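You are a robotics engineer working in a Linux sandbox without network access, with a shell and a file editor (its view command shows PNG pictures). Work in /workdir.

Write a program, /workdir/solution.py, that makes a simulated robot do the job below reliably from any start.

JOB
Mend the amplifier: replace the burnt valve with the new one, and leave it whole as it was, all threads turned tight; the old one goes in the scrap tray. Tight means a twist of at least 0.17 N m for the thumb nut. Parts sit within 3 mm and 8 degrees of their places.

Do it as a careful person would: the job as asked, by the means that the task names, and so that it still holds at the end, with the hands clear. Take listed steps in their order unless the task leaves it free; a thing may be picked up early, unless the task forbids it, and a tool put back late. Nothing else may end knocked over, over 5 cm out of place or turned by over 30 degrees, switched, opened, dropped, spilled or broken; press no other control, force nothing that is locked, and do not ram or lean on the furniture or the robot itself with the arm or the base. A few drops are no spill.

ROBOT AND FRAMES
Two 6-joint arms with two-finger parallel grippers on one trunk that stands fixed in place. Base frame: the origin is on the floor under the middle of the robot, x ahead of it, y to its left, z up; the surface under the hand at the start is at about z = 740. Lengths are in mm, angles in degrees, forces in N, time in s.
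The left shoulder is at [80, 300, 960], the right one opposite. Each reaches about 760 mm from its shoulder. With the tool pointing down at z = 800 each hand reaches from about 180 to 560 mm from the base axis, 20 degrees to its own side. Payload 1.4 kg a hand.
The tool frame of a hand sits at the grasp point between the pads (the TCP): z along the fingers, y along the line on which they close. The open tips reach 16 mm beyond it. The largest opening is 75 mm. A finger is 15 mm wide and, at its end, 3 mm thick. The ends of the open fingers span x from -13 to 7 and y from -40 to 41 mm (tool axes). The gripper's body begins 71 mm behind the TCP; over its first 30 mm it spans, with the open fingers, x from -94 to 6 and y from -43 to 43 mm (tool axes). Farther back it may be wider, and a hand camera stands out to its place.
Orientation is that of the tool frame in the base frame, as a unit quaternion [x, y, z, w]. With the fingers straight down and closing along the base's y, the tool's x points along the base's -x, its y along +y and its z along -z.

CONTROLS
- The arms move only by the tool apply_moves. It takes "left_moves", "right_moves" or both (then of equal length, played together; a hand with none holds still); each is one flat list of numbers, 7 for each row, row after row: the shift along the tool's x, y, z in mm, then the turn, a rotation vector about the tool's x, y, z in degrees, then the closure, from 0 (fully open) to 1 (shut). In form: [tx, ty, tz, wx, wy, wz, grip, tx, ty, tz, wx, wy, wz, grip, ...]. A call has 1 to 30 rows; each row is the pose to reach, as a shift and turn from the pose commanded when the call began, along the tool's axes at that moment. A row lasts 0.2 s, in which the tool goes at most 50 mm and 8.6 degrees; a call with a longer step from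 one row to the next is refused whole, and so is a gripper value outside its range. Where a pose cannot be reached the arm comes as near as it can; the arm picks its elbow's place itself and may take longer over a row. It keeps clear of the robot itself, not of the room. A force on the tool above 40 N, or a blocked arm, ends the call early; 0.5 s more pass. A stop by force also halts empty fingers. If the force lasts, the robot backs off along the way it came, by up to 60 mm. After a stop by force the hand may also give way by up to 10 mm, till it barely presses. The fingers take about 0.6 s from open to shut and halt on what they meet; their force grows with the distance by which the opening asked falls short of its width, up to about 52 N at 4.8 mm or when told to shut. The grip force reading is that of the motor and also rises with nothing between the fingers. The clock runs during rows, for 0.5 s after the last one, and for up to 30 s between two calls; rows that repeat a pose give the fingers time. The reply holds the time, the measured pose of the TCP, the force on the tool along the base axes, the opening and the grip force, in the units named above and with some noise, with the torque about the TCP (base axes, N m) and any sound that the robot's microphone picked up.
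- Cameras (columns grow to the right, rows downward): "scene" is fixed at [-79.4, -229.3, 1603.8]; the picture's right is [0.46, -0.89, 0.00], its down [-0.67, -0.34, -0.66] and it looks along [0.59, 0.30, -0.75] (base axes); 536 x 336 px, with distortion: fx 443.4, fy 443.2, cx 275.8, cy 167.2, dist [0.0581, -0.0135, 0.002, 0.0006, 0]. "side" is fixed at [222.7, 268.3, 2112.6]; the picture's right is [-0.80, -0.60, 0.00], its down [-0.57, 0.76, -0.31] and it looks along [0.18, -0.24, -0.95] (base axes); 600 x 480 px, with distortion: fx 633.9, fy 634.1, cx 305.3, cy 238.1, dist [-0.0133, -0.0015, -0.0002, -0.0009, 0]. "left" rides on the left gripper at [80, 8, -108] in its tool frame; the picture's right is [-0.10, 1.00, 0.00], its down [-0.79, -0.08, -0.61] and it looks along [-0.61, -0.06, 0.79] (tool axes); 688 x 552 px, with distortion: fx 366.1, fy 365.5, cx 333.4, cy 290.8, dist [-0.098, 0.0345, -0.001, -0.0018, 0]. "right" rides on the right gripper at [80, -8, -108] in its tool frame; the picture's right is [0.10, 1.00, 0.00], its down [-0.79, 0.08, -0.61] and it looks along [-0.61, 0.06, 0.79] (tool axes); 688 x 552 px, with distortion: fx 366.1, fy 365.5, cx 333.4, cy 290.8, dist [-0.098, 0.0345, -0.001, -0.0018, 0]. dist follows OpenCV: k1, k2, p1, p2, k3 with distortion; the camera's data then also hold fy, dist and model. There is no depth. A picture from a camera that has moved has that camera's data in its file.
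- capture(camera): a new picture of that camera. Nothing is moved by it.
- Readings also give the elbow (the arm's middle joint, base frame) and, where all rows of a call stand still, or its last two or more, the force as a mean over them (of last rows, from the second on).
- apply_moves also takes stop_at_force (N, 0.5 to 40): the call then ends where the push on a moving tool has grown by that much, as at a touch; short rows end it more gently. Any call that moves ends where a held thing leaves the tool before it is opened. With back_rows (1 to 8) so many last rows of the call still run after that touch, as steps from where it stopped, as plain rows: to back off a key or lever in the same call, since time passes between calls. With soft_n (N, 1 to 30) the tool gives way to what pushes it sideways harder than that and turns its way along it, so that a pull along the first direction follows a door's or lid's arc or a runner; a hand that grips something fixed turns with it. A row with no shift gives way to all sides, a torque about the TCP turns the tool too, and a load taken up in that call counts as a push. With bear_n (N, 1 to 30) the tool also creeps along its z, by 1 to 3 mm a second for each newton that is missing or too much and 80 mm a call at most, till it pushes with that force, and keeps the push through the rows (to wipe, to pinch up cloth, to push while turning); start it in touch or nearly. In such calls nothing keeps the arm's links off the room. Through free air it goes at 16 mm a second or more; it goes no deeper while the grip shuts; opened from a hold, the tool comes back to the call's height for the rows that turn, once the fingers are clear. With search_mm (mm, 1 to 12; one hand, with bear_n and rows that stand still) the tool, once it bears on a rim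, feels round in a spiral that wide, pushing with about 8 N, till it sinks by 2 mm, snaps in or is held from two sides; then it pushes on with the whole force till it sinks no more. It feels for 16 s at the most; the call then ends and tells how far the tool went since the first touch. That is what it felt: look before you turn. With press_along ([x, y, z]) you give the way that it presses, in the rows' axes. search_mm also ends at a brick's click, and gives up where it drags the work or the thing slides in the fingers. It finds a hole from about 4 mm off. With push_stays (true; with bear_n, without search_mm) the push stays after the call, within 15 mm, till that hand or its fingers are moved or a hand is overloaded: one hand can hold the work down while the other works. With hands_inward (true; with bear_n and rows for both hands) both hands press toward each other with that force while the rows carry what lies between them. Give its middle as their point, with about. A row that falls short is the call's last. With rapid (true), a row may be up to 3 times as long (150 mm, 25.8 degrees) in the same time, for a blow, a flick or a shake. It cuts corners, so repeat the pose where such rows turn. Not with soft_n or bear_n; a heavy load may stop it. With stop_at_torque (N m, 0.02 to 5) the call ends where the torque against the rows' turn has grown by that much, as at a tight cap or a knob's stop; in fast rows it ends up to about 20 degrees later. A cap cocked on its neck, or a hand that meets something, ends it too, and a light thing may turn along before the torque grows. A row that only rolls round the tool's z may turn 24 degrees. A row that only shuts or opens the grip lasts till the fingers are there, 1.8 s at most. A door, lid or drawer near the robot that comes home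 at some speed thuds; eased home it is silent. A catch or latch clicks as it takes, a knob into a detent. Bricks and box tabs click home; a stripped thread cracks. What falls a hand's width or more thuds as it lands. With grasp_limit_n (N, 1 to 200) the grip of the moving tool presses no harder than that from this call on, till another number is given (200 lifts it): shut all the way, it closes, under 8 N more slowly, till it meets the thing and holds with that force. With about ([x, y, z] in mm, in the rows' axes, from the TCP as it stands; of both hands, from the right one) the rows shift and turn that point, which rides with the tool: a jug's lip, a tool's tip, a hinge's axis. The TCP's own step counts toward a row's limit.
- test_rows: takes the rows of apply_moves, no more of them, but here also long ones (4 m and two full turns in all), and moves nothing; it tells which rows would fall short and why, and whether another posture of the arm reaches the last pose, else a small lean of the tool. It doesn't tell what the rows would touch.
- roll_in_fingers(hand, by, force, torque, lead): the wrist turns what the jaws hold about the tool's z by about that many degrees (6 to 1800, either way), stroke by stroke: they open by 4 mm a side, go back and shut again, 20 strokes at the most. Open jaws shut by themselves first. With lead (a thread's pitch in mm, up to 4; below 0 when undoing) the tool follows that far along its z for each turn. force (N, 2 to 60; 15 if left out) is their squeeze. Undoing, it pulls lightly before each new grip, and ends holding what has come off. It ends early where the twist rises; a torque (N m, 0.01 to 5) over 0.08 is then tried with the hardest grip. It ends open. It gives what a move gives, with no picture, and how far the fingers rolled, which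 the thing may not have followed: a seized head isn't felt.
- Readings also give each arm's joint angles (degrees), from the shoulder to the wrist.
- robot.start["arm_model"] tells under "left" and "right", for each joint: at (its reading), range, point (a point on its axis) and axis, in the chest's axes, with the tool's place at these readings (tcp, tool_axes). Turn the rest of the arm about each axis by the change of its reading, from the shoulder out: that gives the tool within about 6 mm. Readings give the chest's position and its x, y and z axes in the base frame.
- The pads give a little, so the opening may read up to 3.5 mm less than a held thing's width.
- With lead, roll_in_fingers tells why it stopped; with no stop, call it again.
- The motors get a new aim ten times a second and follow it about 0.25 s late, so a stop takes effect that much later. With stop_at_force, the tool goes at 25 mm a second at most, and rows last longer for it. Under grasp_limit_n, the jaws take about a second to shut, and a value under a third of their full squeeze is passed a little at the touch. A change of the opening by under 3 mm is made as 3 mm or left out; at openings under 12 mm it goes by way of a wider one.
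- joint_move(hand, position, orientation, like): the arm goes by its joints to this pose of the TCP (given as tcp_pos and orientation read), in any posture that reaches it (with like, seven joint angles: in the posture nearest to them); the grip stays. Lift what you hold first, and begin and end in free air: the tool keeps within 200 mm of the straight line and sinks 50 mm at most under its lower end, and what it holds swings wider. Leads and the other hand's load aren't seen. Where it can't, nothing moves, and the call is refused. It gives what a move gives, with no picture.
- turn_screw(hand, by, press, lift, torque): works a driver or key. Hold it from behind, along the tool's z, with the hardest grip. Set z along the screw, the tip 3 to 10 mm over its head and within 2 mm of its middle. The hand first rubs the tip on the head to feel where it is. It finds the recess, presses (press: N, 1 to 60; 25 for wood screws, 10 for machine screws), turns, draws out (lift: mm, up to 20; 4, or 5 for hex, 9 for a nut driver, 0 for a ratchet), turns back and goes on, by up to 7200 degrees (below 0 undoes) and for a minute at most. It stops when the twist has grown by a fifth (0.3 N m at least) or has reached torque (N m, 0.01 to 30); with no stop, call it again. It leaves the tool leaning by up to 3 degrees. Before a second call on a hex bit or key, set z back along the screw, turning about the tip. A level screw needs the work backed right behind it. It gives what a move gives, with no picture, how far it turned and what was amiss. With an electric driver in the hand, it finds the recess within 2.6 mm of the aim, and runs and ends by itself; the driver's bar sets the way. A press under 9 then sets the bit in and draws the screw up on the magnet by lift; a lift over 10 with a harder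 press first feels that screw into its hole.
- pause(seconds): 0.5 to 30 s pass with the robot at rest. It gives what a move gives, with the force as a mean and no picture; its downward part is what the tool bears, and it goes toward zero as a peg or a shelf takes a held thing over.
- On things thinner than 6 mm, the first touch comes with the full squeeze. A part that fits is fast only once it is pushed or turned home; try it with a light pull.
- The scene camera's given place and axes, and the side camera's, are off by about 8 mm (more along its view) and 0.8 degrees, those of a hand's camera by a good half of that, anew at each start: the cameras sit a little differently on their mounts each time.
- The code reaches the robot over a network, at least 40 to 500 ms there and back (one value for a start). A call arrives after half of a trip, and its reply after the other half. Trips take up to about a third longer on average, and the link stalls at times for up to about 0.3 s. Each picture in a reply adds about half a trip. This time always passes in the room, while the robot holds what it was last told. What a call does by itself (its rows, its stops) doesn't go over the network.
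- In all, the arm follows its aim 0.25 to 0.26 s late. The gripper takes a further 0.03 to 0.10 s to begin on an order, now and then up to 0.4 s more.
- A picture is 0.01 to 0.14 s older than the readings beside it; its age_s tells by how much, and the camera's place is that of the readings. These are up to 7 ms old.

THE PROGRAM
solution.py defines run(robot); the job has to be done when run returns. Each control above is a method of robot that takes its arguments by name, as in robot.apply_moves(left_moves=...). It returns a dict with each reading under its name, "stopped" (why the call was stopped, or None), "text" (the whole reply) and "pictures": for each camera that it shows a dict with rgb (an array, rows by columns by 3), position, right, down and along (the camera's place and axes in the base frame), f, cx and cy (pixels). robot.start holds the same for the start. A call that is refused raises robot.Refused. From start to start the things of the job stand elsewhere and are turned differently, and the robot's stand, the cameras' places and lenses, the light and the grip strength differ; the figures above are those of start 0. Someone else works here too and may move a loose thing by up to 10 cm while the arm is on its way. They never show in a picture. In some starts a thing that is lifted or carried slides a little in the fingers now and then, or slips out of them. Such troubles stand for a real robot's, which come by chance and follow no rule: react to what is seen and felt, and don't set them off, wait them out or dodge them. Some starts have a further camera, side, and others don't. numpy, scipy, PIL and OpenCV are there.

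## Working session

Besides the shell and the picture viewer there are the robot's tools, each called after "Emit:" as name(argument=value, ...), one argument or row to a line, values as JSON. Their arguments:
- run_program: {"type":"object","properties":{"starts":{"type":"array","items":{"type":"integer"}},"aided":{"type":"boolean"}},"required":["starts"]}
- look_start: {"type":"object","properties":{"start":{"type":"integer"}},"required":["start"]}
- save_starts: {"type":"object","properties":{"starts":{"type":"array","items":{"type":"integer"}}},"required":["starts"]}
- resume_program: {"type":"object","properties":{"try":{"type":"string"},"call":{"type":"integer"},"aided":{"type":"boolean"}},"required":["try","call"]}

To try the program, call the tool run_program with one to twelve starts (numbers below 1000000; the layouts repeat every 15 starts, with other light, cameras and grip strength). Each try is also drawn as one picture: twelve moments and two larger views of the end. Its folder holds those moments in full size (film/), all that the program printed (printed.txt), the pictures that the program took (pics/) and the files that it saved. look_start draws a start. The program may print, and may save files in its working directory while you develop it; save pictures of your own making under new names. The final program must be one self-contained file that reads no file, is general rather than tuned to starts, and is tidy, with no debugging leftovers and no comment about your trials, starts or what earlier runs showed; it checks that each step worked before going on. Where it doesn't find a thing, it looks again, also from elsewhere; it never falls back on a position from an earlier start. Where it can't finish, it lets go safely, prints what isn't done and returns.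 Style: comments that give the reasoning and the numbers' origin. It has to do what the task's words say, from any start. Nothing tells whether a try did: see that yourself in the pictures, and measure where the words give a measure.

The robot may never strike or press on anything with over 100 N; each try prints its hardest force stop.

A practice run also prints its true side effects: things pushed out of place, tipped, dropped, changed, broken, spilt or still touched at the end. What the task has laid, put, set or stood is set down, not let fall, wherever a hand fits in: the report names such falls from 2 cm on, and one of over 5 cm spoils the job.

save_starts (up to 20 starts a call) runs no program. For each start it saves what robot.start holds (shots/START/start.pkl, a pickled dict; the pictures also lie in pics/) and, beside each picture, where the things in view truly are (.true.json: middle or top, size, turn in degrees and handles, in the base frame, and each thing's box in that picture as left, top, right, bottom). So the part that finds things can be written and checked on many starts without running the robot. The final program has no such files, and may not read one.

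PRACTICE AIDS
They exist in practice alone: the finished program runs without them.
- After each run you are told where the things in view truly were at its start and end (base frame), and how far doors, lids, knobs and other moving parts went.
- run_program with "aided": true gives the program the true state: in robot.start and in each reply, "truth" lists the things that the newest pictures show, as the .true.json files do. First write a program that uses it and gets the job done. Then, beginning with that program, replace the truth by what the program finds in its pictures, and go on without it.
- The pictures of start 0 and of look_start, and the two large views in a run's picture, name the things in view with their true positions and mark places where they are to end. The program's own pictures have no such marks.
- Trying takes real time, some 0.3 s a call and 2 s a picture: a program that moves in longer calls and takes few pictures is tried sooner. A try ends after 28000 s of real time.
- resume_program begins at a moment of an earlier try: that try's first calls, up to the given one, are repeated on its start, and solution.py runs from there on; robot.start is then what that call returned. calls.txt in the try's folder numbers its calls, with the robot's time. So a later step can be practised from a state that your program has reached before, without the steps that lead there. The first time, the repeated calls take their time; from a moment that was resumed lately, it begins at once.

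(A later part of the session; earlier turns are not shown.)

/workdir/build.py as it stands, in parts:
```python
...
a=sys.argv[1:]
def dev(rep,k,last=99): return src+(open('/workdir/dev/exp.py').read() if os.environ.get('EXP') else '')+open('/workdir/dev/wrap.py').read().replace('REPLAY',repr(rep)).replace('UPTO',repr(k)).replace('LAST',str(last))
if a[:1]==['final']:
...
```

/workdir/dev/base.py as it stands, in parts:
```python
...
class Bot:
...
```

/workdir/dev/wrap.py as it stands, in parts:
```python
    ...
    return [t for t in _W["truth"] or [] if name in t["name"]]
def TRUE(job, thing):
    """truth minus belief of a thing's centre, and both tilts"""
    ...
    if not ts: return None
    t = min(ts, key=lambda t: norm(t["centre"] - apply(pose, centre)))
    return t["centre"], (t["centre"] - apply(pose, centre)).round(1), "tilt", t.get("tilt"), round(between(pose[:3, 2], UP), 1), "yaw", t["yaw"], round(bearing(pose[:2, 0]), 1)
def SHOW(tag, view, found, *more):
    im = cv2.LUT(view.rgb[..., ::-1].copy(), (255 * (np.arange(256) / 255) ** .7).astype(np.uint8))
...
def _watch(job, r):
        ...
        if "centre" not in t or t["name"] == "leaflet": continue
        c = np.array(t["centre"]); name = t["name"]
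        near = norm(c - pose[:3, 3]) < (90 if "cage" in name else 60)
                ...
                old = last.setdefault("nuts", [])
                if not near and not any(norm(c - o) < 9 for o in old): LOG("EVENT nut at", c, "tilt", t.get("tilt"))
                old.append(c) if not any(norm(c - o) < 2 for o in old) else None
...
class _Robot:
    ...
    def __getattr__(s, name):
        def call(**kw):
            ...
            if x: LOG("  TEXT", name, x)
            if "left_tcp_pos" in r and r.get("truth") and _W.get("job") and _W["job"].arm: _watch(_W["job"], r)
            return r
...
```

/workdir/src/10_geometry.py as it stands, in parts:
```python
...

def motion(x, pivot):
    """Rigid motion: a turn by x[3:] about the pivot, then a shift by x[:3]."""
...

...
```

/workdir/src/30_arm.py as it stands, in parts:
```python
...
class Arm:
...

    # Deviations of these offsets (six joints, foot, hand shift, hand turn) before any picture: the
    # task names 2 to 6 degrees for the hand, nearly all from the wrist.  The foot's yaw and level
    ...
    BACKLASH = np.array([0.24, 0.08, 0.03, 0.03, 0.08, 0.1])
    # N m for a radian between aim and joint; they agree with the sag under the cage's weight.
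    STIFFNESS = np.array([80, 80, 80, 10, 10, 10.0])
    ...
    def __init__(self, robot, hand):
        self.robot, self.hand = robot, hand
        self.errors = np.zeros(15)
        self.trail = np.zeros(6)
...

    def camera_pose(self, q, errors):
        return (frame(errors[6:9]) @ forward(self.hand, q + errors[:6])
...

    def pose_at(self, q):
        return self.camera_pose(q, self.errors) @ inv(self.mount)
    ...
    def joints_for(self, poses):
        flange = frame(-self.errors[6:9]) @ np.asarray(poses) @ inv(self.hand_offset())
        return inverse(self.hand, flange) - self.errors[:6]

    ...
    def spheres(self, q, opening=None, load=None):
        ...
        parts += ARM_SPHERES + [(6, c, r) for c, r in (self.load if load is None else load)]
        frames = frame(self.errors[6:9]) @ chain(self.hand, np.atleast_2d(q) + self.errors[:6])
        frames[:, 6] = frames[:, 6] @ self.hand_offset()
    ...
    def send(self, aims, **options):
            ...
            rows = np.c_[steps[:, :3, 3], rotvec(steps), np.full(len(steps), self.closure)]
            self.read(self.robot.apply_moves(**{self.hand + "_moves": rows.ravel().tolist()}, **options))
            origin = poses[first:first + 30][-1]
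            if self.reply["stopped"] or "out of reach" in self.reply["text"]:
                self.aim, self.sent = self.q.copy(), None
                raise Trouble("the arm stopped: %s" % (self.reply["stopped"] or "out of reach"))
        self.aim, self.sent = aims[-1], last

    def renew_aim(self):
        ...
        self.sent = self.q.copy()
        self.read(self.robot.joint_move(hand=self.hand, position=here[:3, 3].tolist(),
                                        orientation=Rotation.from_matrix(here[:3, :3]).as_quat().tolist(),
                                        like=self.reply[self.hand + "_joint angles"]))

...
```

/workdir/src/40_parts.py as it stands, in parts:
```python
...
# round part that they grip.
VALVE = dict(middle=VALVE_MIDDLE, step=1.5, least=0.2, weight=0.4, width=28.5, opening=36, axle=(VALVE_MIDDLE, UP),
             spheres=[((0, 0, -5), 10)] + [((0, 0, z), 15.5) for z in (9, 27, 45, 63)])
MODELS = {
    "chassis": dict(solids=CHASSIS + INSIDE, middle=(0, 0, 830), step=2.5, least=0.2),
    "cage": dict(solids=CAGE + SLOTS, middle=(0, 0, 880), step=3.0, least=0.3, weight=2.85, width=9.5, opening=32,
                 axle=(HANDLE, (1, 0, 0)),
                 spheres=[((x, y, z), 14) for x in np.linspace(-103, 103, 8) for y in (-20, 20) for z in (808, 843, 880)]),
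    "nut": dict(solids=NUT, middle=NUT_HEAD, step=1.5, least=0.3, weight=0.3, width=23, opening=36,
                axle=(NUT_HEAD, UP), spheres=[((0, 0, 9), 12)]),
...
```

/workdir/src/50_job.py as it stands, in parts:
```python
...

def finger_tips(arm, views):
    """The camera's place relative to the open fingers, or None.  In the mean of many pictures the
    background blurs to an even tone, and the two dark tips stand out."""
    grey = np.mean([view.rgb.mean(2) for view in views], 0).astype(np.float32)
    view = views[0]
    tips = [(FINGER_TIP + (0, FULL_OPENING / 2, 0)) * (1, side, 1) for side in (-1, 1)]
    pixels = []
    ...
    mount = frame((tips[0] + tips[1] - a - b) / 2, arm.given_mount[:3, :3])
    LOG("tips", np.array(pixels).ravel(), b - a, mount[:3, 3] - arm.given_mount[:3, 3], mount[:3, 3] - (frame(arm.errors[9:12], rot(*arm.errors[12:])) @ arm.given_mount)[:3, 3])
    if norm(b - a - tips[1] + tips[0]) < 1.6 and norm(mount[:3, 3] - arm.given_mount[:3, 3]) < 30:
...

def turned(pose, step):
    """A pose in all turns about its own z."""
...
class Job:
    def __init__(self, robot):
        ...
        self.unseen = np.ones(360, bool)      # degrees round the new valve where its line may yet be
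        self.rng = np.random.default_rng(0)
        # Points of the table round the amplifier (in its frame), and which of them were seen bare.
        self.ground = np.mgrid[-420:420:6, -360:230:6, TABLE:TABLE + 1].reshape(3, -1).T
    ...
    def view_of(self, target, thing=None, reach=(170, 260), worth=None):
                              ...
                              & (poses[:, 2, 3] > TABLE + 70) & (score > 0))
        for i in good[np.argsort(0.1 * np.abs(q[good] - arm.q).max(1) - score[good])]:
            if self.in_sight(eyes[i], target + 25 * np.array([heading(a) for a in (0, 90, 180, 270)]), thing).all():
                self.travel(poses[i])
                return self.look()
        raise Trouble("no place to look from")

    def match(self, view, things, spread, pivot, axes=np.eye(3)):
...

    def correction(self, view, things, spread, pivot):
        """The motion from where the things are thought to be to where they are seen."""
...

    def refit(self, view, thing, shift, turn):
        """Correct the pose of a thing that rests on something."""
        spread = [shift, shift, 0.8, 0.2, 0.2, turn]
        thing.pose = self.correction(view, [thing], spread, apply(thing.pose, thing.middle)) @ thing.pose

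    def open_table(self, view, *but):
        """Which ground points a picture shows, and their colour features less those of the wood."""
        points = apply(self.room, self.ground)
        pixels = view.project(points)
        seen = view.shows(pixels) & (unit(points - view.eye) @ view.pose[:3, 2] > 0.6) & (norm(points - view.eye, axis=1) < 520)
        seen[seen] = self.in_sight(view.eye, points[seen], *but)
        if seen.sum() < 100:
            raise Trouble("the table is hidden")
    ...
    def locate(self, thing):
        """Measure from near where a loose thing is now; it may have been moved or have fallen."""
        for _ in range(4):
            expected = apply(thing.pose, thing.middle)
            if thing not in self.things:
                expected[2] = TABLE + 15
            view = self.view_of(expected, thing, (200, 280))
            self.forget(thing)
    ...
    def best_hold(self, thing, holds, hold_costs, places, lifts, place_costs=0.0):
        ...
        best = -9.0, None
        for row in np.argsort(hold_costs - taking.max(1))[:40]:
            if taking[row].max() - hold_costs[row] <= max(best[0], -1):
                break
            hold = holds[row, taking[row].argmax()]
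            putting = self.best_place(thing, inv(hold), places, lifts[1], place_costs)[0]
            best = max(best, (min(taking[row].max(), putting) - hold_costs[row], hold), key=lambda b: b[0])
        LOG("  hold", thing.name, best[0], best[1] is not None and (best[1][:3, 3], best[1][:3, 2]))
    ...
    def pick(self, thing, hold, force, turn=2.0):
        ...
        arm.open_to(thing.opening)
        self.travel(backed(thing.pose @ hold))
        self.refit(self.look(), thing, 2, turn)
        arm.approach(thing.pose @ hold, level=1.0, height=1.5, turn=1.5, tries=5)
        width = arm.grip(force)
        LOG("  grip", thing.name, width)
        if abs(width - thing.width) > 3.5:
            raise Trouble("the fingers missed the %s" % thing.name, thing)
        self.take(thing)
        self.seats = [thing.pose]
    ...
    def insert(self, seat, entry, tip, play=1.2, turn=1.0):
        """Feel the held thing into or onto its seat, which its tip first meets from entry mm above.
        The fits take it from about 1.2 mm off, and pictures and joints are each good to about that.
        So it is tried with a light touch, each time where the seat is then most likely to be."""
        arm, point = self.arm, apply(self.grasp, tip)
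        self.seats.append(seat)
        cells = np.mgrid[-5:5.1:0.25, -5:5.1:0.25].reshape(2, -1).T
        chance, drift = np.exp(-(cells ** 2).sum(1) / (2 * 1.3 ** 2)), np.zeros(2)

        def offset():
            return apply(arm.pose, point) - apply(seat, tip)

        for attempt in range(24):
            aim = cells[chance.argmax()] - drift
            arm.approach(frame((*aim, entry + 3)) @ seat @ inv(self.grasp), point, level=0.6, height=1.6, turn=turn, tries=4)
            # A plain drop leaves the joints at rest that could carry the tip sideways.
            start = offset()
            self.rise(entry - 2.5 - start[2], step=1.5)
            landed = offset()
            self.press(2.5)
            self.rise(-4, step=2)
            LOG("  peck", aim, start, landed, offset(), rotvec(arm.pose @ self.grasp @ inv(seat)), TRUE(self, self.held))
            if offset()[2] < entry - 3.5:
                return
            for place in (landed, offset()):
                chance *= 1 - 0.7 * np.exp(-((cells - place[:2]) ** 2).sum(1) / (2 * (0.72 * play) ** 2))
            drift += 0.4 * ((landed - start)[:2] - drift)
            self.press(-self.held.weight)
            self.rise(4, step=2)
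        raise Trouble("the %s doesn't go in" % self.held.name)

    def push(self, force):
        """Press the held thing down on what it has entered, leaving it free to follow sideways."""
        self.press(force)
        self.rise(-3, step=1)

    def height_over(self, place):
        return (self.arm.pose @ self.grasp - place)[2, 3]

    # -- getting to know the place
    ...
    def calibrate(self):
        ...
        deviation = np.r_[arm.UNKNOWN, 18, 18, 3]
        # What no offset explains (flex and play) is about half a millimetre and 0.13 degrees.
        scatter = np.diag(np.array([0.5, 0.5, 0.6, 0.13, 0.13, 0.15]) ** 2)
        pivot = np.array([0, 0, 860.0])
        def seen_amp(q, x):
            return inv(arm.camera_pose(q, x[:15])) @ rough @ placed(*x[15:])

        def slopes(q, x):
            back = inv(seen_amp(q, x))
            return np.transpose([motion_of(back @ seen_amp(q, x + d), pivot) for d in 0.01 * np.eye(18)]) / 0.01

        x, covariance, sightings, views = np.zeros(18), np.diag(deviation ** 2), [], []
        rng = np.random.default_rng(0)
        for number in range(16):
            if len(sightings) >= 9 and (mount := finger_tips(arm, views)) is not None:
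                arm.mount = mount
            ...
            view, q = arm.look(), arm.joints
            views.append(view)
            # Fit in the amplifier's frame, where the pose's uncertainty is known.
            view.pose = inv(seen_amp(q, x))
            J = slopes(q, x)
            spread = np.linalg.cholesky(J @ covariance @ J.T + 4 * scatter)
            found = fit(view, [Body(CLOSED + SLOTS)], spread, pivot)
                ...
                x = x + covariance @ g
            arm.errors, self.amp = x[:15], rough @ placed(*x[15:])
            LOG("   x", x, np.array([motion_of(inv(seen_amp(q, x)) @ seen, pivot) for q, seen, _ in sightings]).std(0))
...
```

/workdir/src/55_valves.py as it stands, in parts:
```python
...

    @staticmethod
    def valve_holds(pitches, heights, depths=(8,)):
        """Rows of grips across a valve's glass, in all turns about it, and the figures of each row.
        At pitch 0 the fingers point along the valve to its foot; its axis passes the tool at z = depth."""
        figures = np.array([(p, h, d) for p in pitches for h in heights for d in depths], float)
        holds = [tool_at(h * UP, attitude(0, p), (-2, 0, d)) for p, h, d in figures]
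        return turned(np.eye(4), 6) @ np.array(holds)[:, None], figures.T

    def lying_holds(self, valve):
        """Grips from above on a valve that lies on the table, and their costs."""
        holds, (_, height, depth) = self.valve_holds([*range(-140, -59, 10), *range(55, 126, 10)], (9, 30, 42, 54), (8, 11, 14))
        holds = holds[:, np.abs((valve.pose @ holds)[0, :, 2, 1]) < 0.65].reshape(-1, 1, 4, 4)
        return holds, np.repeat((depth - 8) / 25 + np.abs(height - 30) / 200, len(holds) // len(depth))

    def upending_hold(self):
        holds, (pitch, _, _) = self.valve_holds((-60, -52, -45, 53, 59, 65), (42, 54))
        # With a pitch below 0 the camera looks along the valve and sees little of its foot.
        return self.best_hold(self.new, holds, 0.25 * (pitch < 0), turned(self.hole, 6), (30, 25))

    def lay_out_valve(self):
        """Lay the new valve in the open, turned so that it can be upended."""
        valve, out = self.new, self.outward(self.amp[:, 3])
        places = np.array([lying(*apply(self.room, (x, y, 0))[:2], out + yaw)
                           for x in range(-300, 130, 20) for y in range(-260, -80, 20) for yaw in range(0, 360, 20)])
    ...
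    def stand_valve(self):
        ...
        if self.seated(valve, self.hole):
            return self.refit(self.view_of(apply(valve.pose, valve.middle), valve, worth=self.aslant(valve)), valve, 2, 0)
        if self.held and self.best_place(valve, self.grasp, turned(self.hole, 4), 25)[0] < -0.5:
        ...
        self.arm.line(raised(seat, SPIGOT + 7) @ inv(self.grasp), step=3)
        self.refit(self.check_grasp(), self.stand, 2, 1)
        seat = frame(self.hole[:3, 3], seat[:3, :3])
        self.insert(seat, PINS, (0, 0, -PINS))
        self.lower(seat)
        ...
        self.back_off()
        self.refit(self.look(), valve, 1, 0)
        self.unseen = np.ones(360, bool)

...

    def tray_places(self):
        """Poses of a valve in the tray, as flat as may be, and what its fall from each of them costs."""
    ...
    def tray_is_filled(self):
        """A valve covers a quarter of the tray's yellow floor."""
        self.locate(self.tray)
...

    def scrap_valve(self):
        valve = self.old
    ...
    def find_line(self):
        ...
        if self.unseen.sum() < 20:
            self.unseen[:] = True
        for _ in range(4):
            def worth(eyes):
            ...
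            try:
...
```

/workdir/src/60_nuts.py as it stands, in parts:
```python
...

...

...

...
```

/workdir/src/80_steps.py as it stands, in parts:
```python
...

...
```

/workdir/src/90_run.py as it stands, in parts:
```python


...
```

View /workdir/v/a.png

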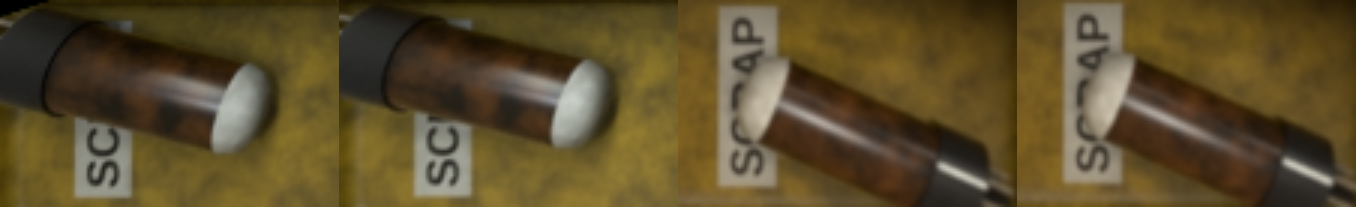

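```bash
cd /workdir && cat > dev/ed.py <<'E'
def sub(f,a,b,n=1):
    f='/workdir/'+(f if '/' in f else 'src/'+f);s=open(f).read();assert s.count(a)==n,(f,a,s.count(a));open(f,'w').write(s.replace(a,b))
def cut(f,a,b,new):
    f='/workdir/'+(f if '/' in f else 'src/'+f);s=open(f).read();assert s.count(a)==1,(f,a,s.count(a));i=s.index(a);j=s.index(b,i+1) if b else len(s);open(f,'w').write(s[:i]+new+s[j:])
E
python - <<'E'
import sys;sys.path.insert(0,'/workdir/dev');from ed import *
A='30_arm.py';J='50_job.py';V='55_valves.py';N='60_nuts.py';P='40_parts.py';S='80_steps.py'
# ---- error model
sub('10_geometry.py','def motion(x, pivot):','def motion(x, pivot=np.zeros(3)):')
cut(A,'    # Deviations of these offsets','    # N m for a radian','''    # Deviations of these offsets (six joints; shift and turn of the foot; of the hand) before any
    # picture: the task names 2 to 6 degrees for the hand, nearly all from the wrist.  The foot's yaw
    # and level place can't be told from the work's place, so they stay zero.
    UNKNOWN = np.array([0.01, 1, 1, 3, 3, 3, 0.01, 0.01, 6, 0.3, 0.8, 0.01, 8, 8, 8, 0.5, 0.5, 0.5])
    # Play of the gears: a joint trails its motor by this much.
    BACKLASH = np.array([0.17, 0.06, 0.03, 0.06, 0.05, 0.06])
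''')
sub(A,'self.errors = np.zeros(15)','self.errors = np.zeros(18)')
cut(A,'    def camera_pose(self','    def pose_at','''    @staticmethod
    def sag(q):
        """What the arm's weight adds to the joints, as measured against pictures: the shoulder and the
        wrist bend with their load, and the wrist's play falls to the loaded side."""
        r = np.radians(q)
        dip, sag = r[..., 1:4].sum(-1), np.zeros_like(r)
        pitch, yaw = np.cos(dip), -np.sin(r[..., 4]) * np.sin(dip)
        sag[..., 1] = 0.25 * np.sin(r[..., 1])
        sag[..., 3] = 0.36 * pitch + 0.08 * np.tanh(25 * pitch)
        sag[..., 4] = 0.1 * yaw + 0.1 * np.tanh(8 * yaw)
        return sag

    def foot(self, errors):
        return motion(errors[6:12], shoulder(self.hand))

    def camera_pose(self, q, errors):
        return (self.foot(errors) @ forward(self.hand, q + errors[:6] + self.sag(q))
                @ motion(errors[12:]) @ self.given_mount)

    def hand_offset(self):
        return motion(self.errors[12:]) @ self.given_mount @ inv(self.mount)

''')
sub(A,'''        flange = frame(-self.errors[6:9]) @ np.asarray(poses) @ inv(self.hand_offset())
        return inverse(self.hand, flange) - self.errors[:6]''','''        q = inverse(self.hand, inv(self.foot(self.errors)) @ np.asarray(poses) @ inv(self.hand_offset())) - self.errors[:6]
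        return q - self.sag(q)''')
sub(A,'frames = frame(self.errors[6:9]) @ chain','frames = self.foot(self.errors) @ chain')
sub(J,'(frame(arm.errors[9:12], rot(*arm.errors[12:])) @ arm.given_mount)','(motion(arm.errors[12:]) @ arm.given_mount)')
sub(J,'inv(arm.camera_pose(q, x[:15])) @ rough @ placed(*x[15:])','inv(arm.camera_pose(q, x[:-3])) @ rough @ placed(*x[-3:])')
sub(J,'0.01 * np.eye(18)]','0.01 * np.eye(len(x))]')
sub(J,'x, covariance, sightings, views = np.zeros(18), np.diag(deviation ** 2), [], []','x, covariance, sightings, pictures = 0 * deviation, np.diag(deviation ** 2), [], []')
sub(J,'if len(sightings) >= 9 and (mount := finger_tips(arm, views)) is not None:','if len(sightings) >= 10 and (mount := finger_tips(arm, view, pictures)) is not None:')
sub(J,'for number in range(16):','for _ in range(18):')
sub(J,'            views.append(view)\n','            pictures.append(view.rgb)\n')
sub(J,'arm.errors, self.amp = x[:15], rough @ placed(*x[15:])','arm.errors, self.amp = x[:-3], rough @ placed(*x[-3:])')
sub(J,'def finger_tips(arm, views):','def finger_tips(arm, view, pictures):')
sub(J,'''    grey = np.mean([view.rgb.mean(2) for view in views], 0).astype(np.float32)
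    view = views[0]
''','''    grey = np.mean(pictures, (0, 3), dtype=np.float32)
''')
sub(J,'''is about half a millimetre and 0.13 degrees.
        scatter = np.diag(np.array([0.5, 0.5, 0.6, 0.13, 0.13, 0.15]) ** 2)''','''is about 0.4 mm and 0.1 degree.
        scatter = np.diag(np.array([0.4, 0.4, 0.45, 0.11, 0.11, 0.11]) ** 2)''')
sub(J,'+ 4 * scatter)','+ 6 * scatter)')
# ---- thresholds
sub(P,'step=1.5, least=0.2, weight=0.4','step=1.5, least=0.13, weight=0.4')
sub(P,'step=2.5, least=0.2)','step=2.5, least=0.15)')
sub(P,'step=3.0, least=0.3,','step=3.0, least=0.25,')
sub(P,'step=1.5, least=0.3,','step=1.5, least=0.19,')
# ---- looking
sub(J,'''        for i in good[np.argsort(0.1 * np.abs(q[good] - arm.q).max(1) - score[good])]:
            if self.in_sight(eyes[i], target + 25 * np.array([heading(a) for a in (0, 90, 180, 270)]), thing).all():
                self.travel(poses[i])
                return self.look()
        raise Trouble("no place to look from")
''','''        if not len(good):
            raise Trouble("no place to look from")
        good = good[np.argsort(0.1 * np.abs(q[good] - arm.q).max(1) - score[good])]
        round_it = target + 25 * np.array([heading(a) for a in (0, 90, 180, 270)])
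        self.travel(poses[next((i for i in good if self.in_sight(eyes[i], round_it, thing).all()), good[0])])
        return self.look()

    def view_aslant(self, thing):
        return self.view_of(apply(thing.pose, thing.middle), thing, worth=partial(aslant, thing))
''')
cut(V,'    @staticmethod\n    def aslant','    def tray_places','')
sub(J,'def turned(pose, step):','''def aslant(thing, eyes):
    """For view_of: from half above."""
    return 90 - np.abs(np.degrees(np.arcsin(unit(eyes - thing.pose[:3, 3])[:, 2])) - 45)


def turned(pose, step):''')
sub(V,'self.aslant(valve)(eyes)','aslant(valve, eyes)')
cut(J,'    def correction(self','    def open_table','''    def refit(self, view, thing, shift, turn):
        """Correct the pose of a thing that rests on something, if the picture shows it there."""
        if found := self.match(view, [thing], [shift, shift, 0.8, 0.2, 0.2, turn], apply(thing.pose, thing.middle)):
            thing.pose = found.motion @ thing.pose
        return bool(found)

    def confirm(self, thing, shift, turn):
        """The same from where the hand is, and else from elsewhere."""
        if not (self.refit(self.look(), thing, shift, turn) or self.refit(self.view_aslant(thing), thing, shift + 1, turn)):
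            raise Trouble("the %s is not where it should be" % thing.name, thing)

''')
sub(J,'''            expected = apply(thing.pose, thing.middle)
            if thing not in self.things:
                expected[2] = TABLE + 15
''','''            expected = apply(thing.pose, thing.middle)
''')
sub(J,'''        for row in np.argsort(hold_costs - taking.max(1))[:40]:
            if taking[row].max() - hold_costs[row] <= max(best[0], -1):
                break
            hold = holds[row, taking[row].argmax()]
            putting = self.best_place(thing, inv(hold), places, lifts[1], place_costs)[0]
''','''        useless = []    # holds like one that serves no place aren't tried
        for row in np.argsort(hold_costs - taking.max(1))[:150]:
            if taking[row].max() - hold_costs[row] <= max(best[0], -1):
                break
            hold = holds[row, taking[row].argmax()]
            if any(norm(rotvec(inv(other) @ hold)) < 13 and norm((other - hold)[:3, 3]) < 13 for other in useless):
                continue
            putting = self.best_place(thing, inv(hold), places, lifts[1], place_costs)[0]
            useless += [hold] * int(putting < -3)
''')
sub(J,'''        self.travel(backed(thing.pose @ hold))
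        self.refit(self.look(), thing, 2, turn)
''','''        self.travel(backed(thing.pose @ hold))
        if self.seated(thing, self.socket):
            thing.pose = self.near_chassis(self.look(), SOCKET * UP) @ inv(self.amp) @ thing.pose
        else:
            self.confirm(thing, 2.5, turn)
        if norm((backed(thing.pose @ hold) - arm.pose)[:3, 3]) > 15:
            self.travel(backed(thing.pose @ hold))
''')
cut(J,'        """Feel the held thing into','    def push(self','''        """Feel the held thing into or onto its seat, which its tip first meets from entry mm above.
        The fits take it from about play mm off, and pictures and joints are each good to about a
        millimetre; along a flat line of sight only to two or three.  So it is tried with a light touch,
        each time where the seat is then most likely to be."""
        arm, point = self.arm, apply(self.grasp, tip)
        self.seats.append(seat)
        sight = unit(apply(seat, tip) - (arm.pose @ arm.mount)[:3, 3])
        along = unit(sight[:2])
        axes = np.array([along / np.clip(norm(sight[:2]) / abs(sight[2]), 1.3, 2.4), along[::-1] * (-1, 1) / 1.1])
        cells = np.mgrid[-7:7.1:0.25, -7:7.1:0.25].reshape(2, -1).T
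        chance, drift = (1 + ((cells @ axes.T) ** 2).sum(1) / 5) ** -3.5, np.zeros(2)

        def offset():
            return apply(arm.pose, point) - apply(seat, tip)

        for _ in range(30):
            aim = cells[chance.argmax()] - drift
            arm.approach(frame((*aim, entry + 4)) @ seat @ inv(self.grasp), point, level=0.6, height=1.6, turn=turn, tries=4)
            # A plain drop leaves the joints at rest that could carry the tip sideways.
            start = offset()
            self.rise(entry - 2.5 - start[2], step=1.5)
            landed = offset()
            self.press(2.5)
            self.rise(-4, step=2)
            # On the rim the arm gives by up to 4 mm, so only half of the way in counts.
            if entry / 2 < offset()[2] < entry - 2.5:
                self.rise(-4, step=2)
            LOG("  peck", aim, start, landed, offset(), TRUE(self, self.held))
            if offset()[2] < entry / 2:
                return
            for place in (landed, offset()):
                chance *= 1 - 0.7 * np.exp(-((cells - place[:2]) ** 2).sum(1) / (2 * (0.72 * play) ** 2))
            drift += 0.4 * ((landed - start)[:2] - drift)
            self.press(-self.held.weight)
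            self.rise(entry + 3 - offset()[2], step=2)
        raise Trouble("the %s doesn't go in" % self.held.name)

''')
# ---- valves
sub(V,'            return self.refit(self.view_of(apply(valve.pose, valve.middle), valve, worth=self.aslant(valve)), valve, 2, 0)','            return self.confirm(valve, 2, 0)')
sub(V,'''        self.refit(self.check_grasp(), self.stand, 2, 1)
        seat = frame(self.hole[:3, 3], seat[:3, :3])
''','''        found = self.match(self.check_grasp(), [self.stand], [1.5, 1.5, 0.8, 0.2, 0.2, 1], self.hole[:3, 3])
        seat = frame(apply(found.motion if found else np.eye(4), self.hole[:3, 3]), seat[:3, :3])
''')
sub(V,'        self.refit(self.look(), valve, 1, 0)\n        self.unseen = np.ones(360, bool)','        self.unseen[:] = True\n        self.confirm(valve, 1.5, 0)')
cut(V,'        """Lay the new valve in the open','        if merit < -0.9:','''        """Lay the new valve in the open, if possible turned so that it can be upended."""
        valve, out = self.new, self.outward(self.amp[:, 3])
        self.note_bare(self.view_of(apply(self.room, (-60, -190, TABLE)), reach=(260, 360)))
        places = np.array([lying(*apply(self.room, (x, y, 0))[:2], out + yaw)
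                           for x in range(-300, 130, 20) for y in range(-260, -80, 20) for yaw in range(0, 360, 20)])
        places = self.rng.permutation(places[self.free_places(valve, places) > 25])
        if not len(places):
            raise Trouble("no room for the new valve")
        upending = self.valve_holds([59], [54])[0][0]
        costs = np.clip(0.7 - self.rate(places @ upending[(places[0] @ upending)[:, 2, 2].argmin()], valve, 30), 0, 0.7)
        some = np.r_[np.argsort(costs, kind="stable")[:50], np.arange(len(places))[-30:]]
        # It may be laid down rolled a little, as the grip needs.
        rolls = np.array([0, -15, 15, -30, 30])
        places = places[some, None] @ np.array([placed(0, 0, roll) for roll in rolls])
        costs = costs[some, None] + np.abs(rolls) / 200
        merit, hold = self.best_hold(valve, *self.lying_holds(valve), places, (30, 30), costs)
''')
cut(V,'        """A valve covers a quarter','    def scrap_valve','''        """Under 5 % of the empty tray's floor are dark and not yellow; a burnt valve makes that 20 %."""
        self.locate(self.tray)
        view = self.look()
        pixels = view.project(apply(self.tray.pose, np.mgrid[-34:35:1, -56:57:1, 755:756].reshape(3, -1).T))
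        colours = view.sample(view.smooth, pixels)[view.shows(pixels)]
        if len(colours) < 0.7 * len(pixels):
            raise Trouble("the tray is hidden")
        light, (_, red, green) = colours[:, :2].mean(1), features(colours).T
        share = np.mean((light < 0.75 * np.percentile(light, 60)) & (green - red < 0.3))
        LOG("  tray filled", share, len(colours))
        SHOW("tray", view, None)
        return share > 0.1

''')
sub(V,'''        for _ in range(4):
            if self.find_line():''','''        for _ in range(7):
            if self.find_line():''')
# ---- nuts, cage
sub(N,'''        nut.pose = self.correction(view, [nut], [0.4, 0.4, 1, 0, 0, 0], head) @ nut.pose
''','''        if found := self.match(view, [nut], [0.4, 0.4, 1, 0, 0, 0], head):
            nut.pose = found.motion @ nut.pose
''')
sub(N,'        self.refit(self.look(), nut, 2, 0)','        self.confirm(nut, 2, 0)')
sub(N,'        self.refit(self.look(), cage, 2, 1)','        self.confirm(cage, 2, 1)')
sub(N,'return self.refit(self.view_of(apply(cage.pose, cage.middle), cage), cage, 1, 0.3)','return self.confirm(cage, 1, 0.3)')
sub(N,'        self.refit(self.look(), cage, 1, 0.3)','        self.confirm(cage, 1, 0.3)')
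# ---- wrapper: truth in my frame
W='dev/wrap.py'
sub(W,'def TRUE(job, thing):','''def MINE(job):
    if "M" not in _W:
        c = [t for t in job.robot.start["truth"] if t["name"] == "valve cage"][0]
        M = job.room @ inv(placed(*c["centre"][:2], c["yaw"]))
        if not job.things: return M
        _W["M"] = M
    return _W["M"]
def TRUE(job, thing):''')
cut(W,'    t = min(ts, key=lambda t','def SHOW','''    off = lambda t: apply(MINE(job), t["centre"]) - apply(pose, centre)
    t = min(ts, key=lambda t: norm(off(t)))
    return "off %s z %d tilt %s/%.1f yaw %d/%d" % (off(t).round(1), t["centre"][2], t.get("tilt"), between(pose[:3, 2], UP), t["yaw"], bearing(pose[:2, 0]))
''')
sub(W,'c = np.array(t["centre"]); name','c = apply(MINE(job), t["centre"]).round(1); name')
sub(W,'''                if not near and not any(norm(c - o) < 9 for o in old): LOG(''','''                if len(old) > 1 and not near and not any(norm(c - o) < 9 for o in old): LOG(''')
sub(W,'_W["job"].arm: _watch','_W["job"].things: _watch')
sub(N,', TRUE(self, nut)[::6])',', TRUE(self, nut))')
E
python build.py && cat > dev/mc.py <<'E'
"""planning success for random places of the lying valve"""
import sys,os,pickle,time;sys.path.insert(0,'/workdir/dev');os.chdir('/workdir/off');import sol
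from lay import *
sol.LOG=lambda*a:0
class Got(Exception): pass
rng=np.random.default_rng(int(sys.argv[1]));bad=[];n=0;T=[]
for s in map(int,sys.argv[2:]):
    job,th=layout(s);job.room=job.amp;job.bare[:]=(job.ground[:,0]<140)&(job.ground[:,1]<100)&(job.ground[:,1]>-260)&(job.ground[:,0]>-330);v=job.new;p0=apply(v.pose,v.middle)
    job.note_bare=lambda v:0;job.view_of=lambda*a,**k:0;job.rise=lambda*a:0;job.check_grasp=lambda:0
    def pick(t,h,f): job.grasp=inv(h)
    job.pick=pick;job.set_down=lambda p:setattr(v,'pose',lying(*apply(p,v.middle)[:2],bearing(p[:2,2])))
    for k in range(5):
        while True:
            pose=v.pose if k==0 else lying(*(p0+heading(rng.uniform(0,360))*rng.uniform(30,100))[:2],rng.uniform(0,360))
            if k==0 or v.room(pose[None],job.obstacles(v))[0]>0: break
        v.pose=pose;t=time.time();res='never'
        try:
            for i in range(4):
                if job.upending_hold()[0]>.3: res=i;break
                job.lay_out_valve()
        except Trouble as e: res=str(e)[:8]
        T.append(res)
        if not isinstance(res,int): print(s,k,res,apply(inv(job.amp),apply(pose,v.middle))[:2].round(),round(wrap(bearing(pose[:2,2])-bearing(job.amp[:2,0]))),apply(pose,v.middle)[:2].round(),round(time.time()-t))
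print(T)
E
(python dev/mc.py 0 0 1 2 3 4 5 6 7 > /tmp/a.txt & python dev/mc.py 1 8 9 10 11 12 13 14 > /tmp/b.txt; wait; cat /tmp/a.txt /tmp/b.txt)
```

```text
[1, 1, 0, 1, 1, 1, 1, 0, 1, 0, 0, 1, 1, 0, 1, 0, 0, 0, 1, 0, 1, 1, 1, 0, 0, 0, 0, 0, 0, 0, 0, 1, 1, 0, 1, 1, 0, 1, 1, 1]
[1, 1, 1, 0, 1, 1, 1, 1, 0, 1, 1, 1, 0, 1, 0, 1, 1, 1, 1, 0, 1, 1, 0, 0, 1, 1, 1, 1, 0, 1, 0, 1, 1, 0, 1]
```

```bash
cd /workdir && python - <<'E'
import sys;sys.path.insert(0,'/workdir/dev');from ed import *
A='30_arm.py';J='50_job.py';S='80_steps.py'
sub(A,'''            self.read(self.robot.apply_moves(**{self.hand + "_moves": rows.ravel().tolist()}, **options))
            origin = poses[first:first + 30][-1]
            if self.reply["stopped"] or "out of reach" in self.reply["text"]:
                self.aim, self.sent = self.q.copy(), None
                raise Trouble("the arm stopped: %s" % (self.reply["stopped"] or "out of reach"))
        self.aim, self.sent = aims[-1], last
''','''            self.order(self.robot.apply_moves, **{self.hand + "_moves": rows.ravel().tolist()}, **options)
            origin = poses[first:first + 30][-1]
        self.aim, self.sent = aims[-1], last

    def order(self, control, **arguments):
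        try:
            self.read(control(**arguments))
            fault = self.reply["stopped"] or "out of reach" in self.reply["text"] and "out of reach"
        except self.robot.Refused as refusal:
            fault = refusal
        if fault:
            self.aim, self.sent = self.q.copy(), None
            raise Trouble("the arm stopped: %s" % fault)
''')
sub(A,'''        self.read(self.robot.joint_move(hand=self.hand, position=here[:3, 3].tolist(),
                                        orientation=Rotation.from_matrix(here[:3, :3]).as_quat().tolist(),
                                        like=self.reply[self.hand + "_joint angles"]))''','''        self.order(self.robot.joint_move, hand=self.hand, position=here[:3, 3].tolist(),
                   orientation=Rotation.from_matrix(here[:3, :3]).as_quat().tolist(),
                   like=self.reply[self.hand + "_joint angles"])''')
cut(S,'    def attempt(self',None,'''    def attempt(self, name, step, tries=6):
        """Each step can be begun anew from whatever state a failed try has left."""
        for _ in range(tries):
            try:
                trouble, self.trouble = self.trouble, None
                if trouble and self.things:
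                    self.recover(getattr(trouble, "missing", None))
                step()
                return True
            except (Trouble, ValueError, IndexError) as trouble:    # the last two: nothing to choose from
                self.trouble = trouble
                print("%s: %s" % (name, trouble))
        return False
''')
sub(J,"        self.rng = np.random.default_rng(0)\n        # Points","        self.trouble = None                   # what went wrong last, till it has been dealt with\n        self.rng = np.random.default_rng(0)\n        # Points")
sub('90_run.py','''                job.recover(None)
                job.attempt(*steps[-1])''','''                job.attempt("clearing the hand", job.clear_hand, 3)''')
E
python build.py
```

```text
(no output)
```

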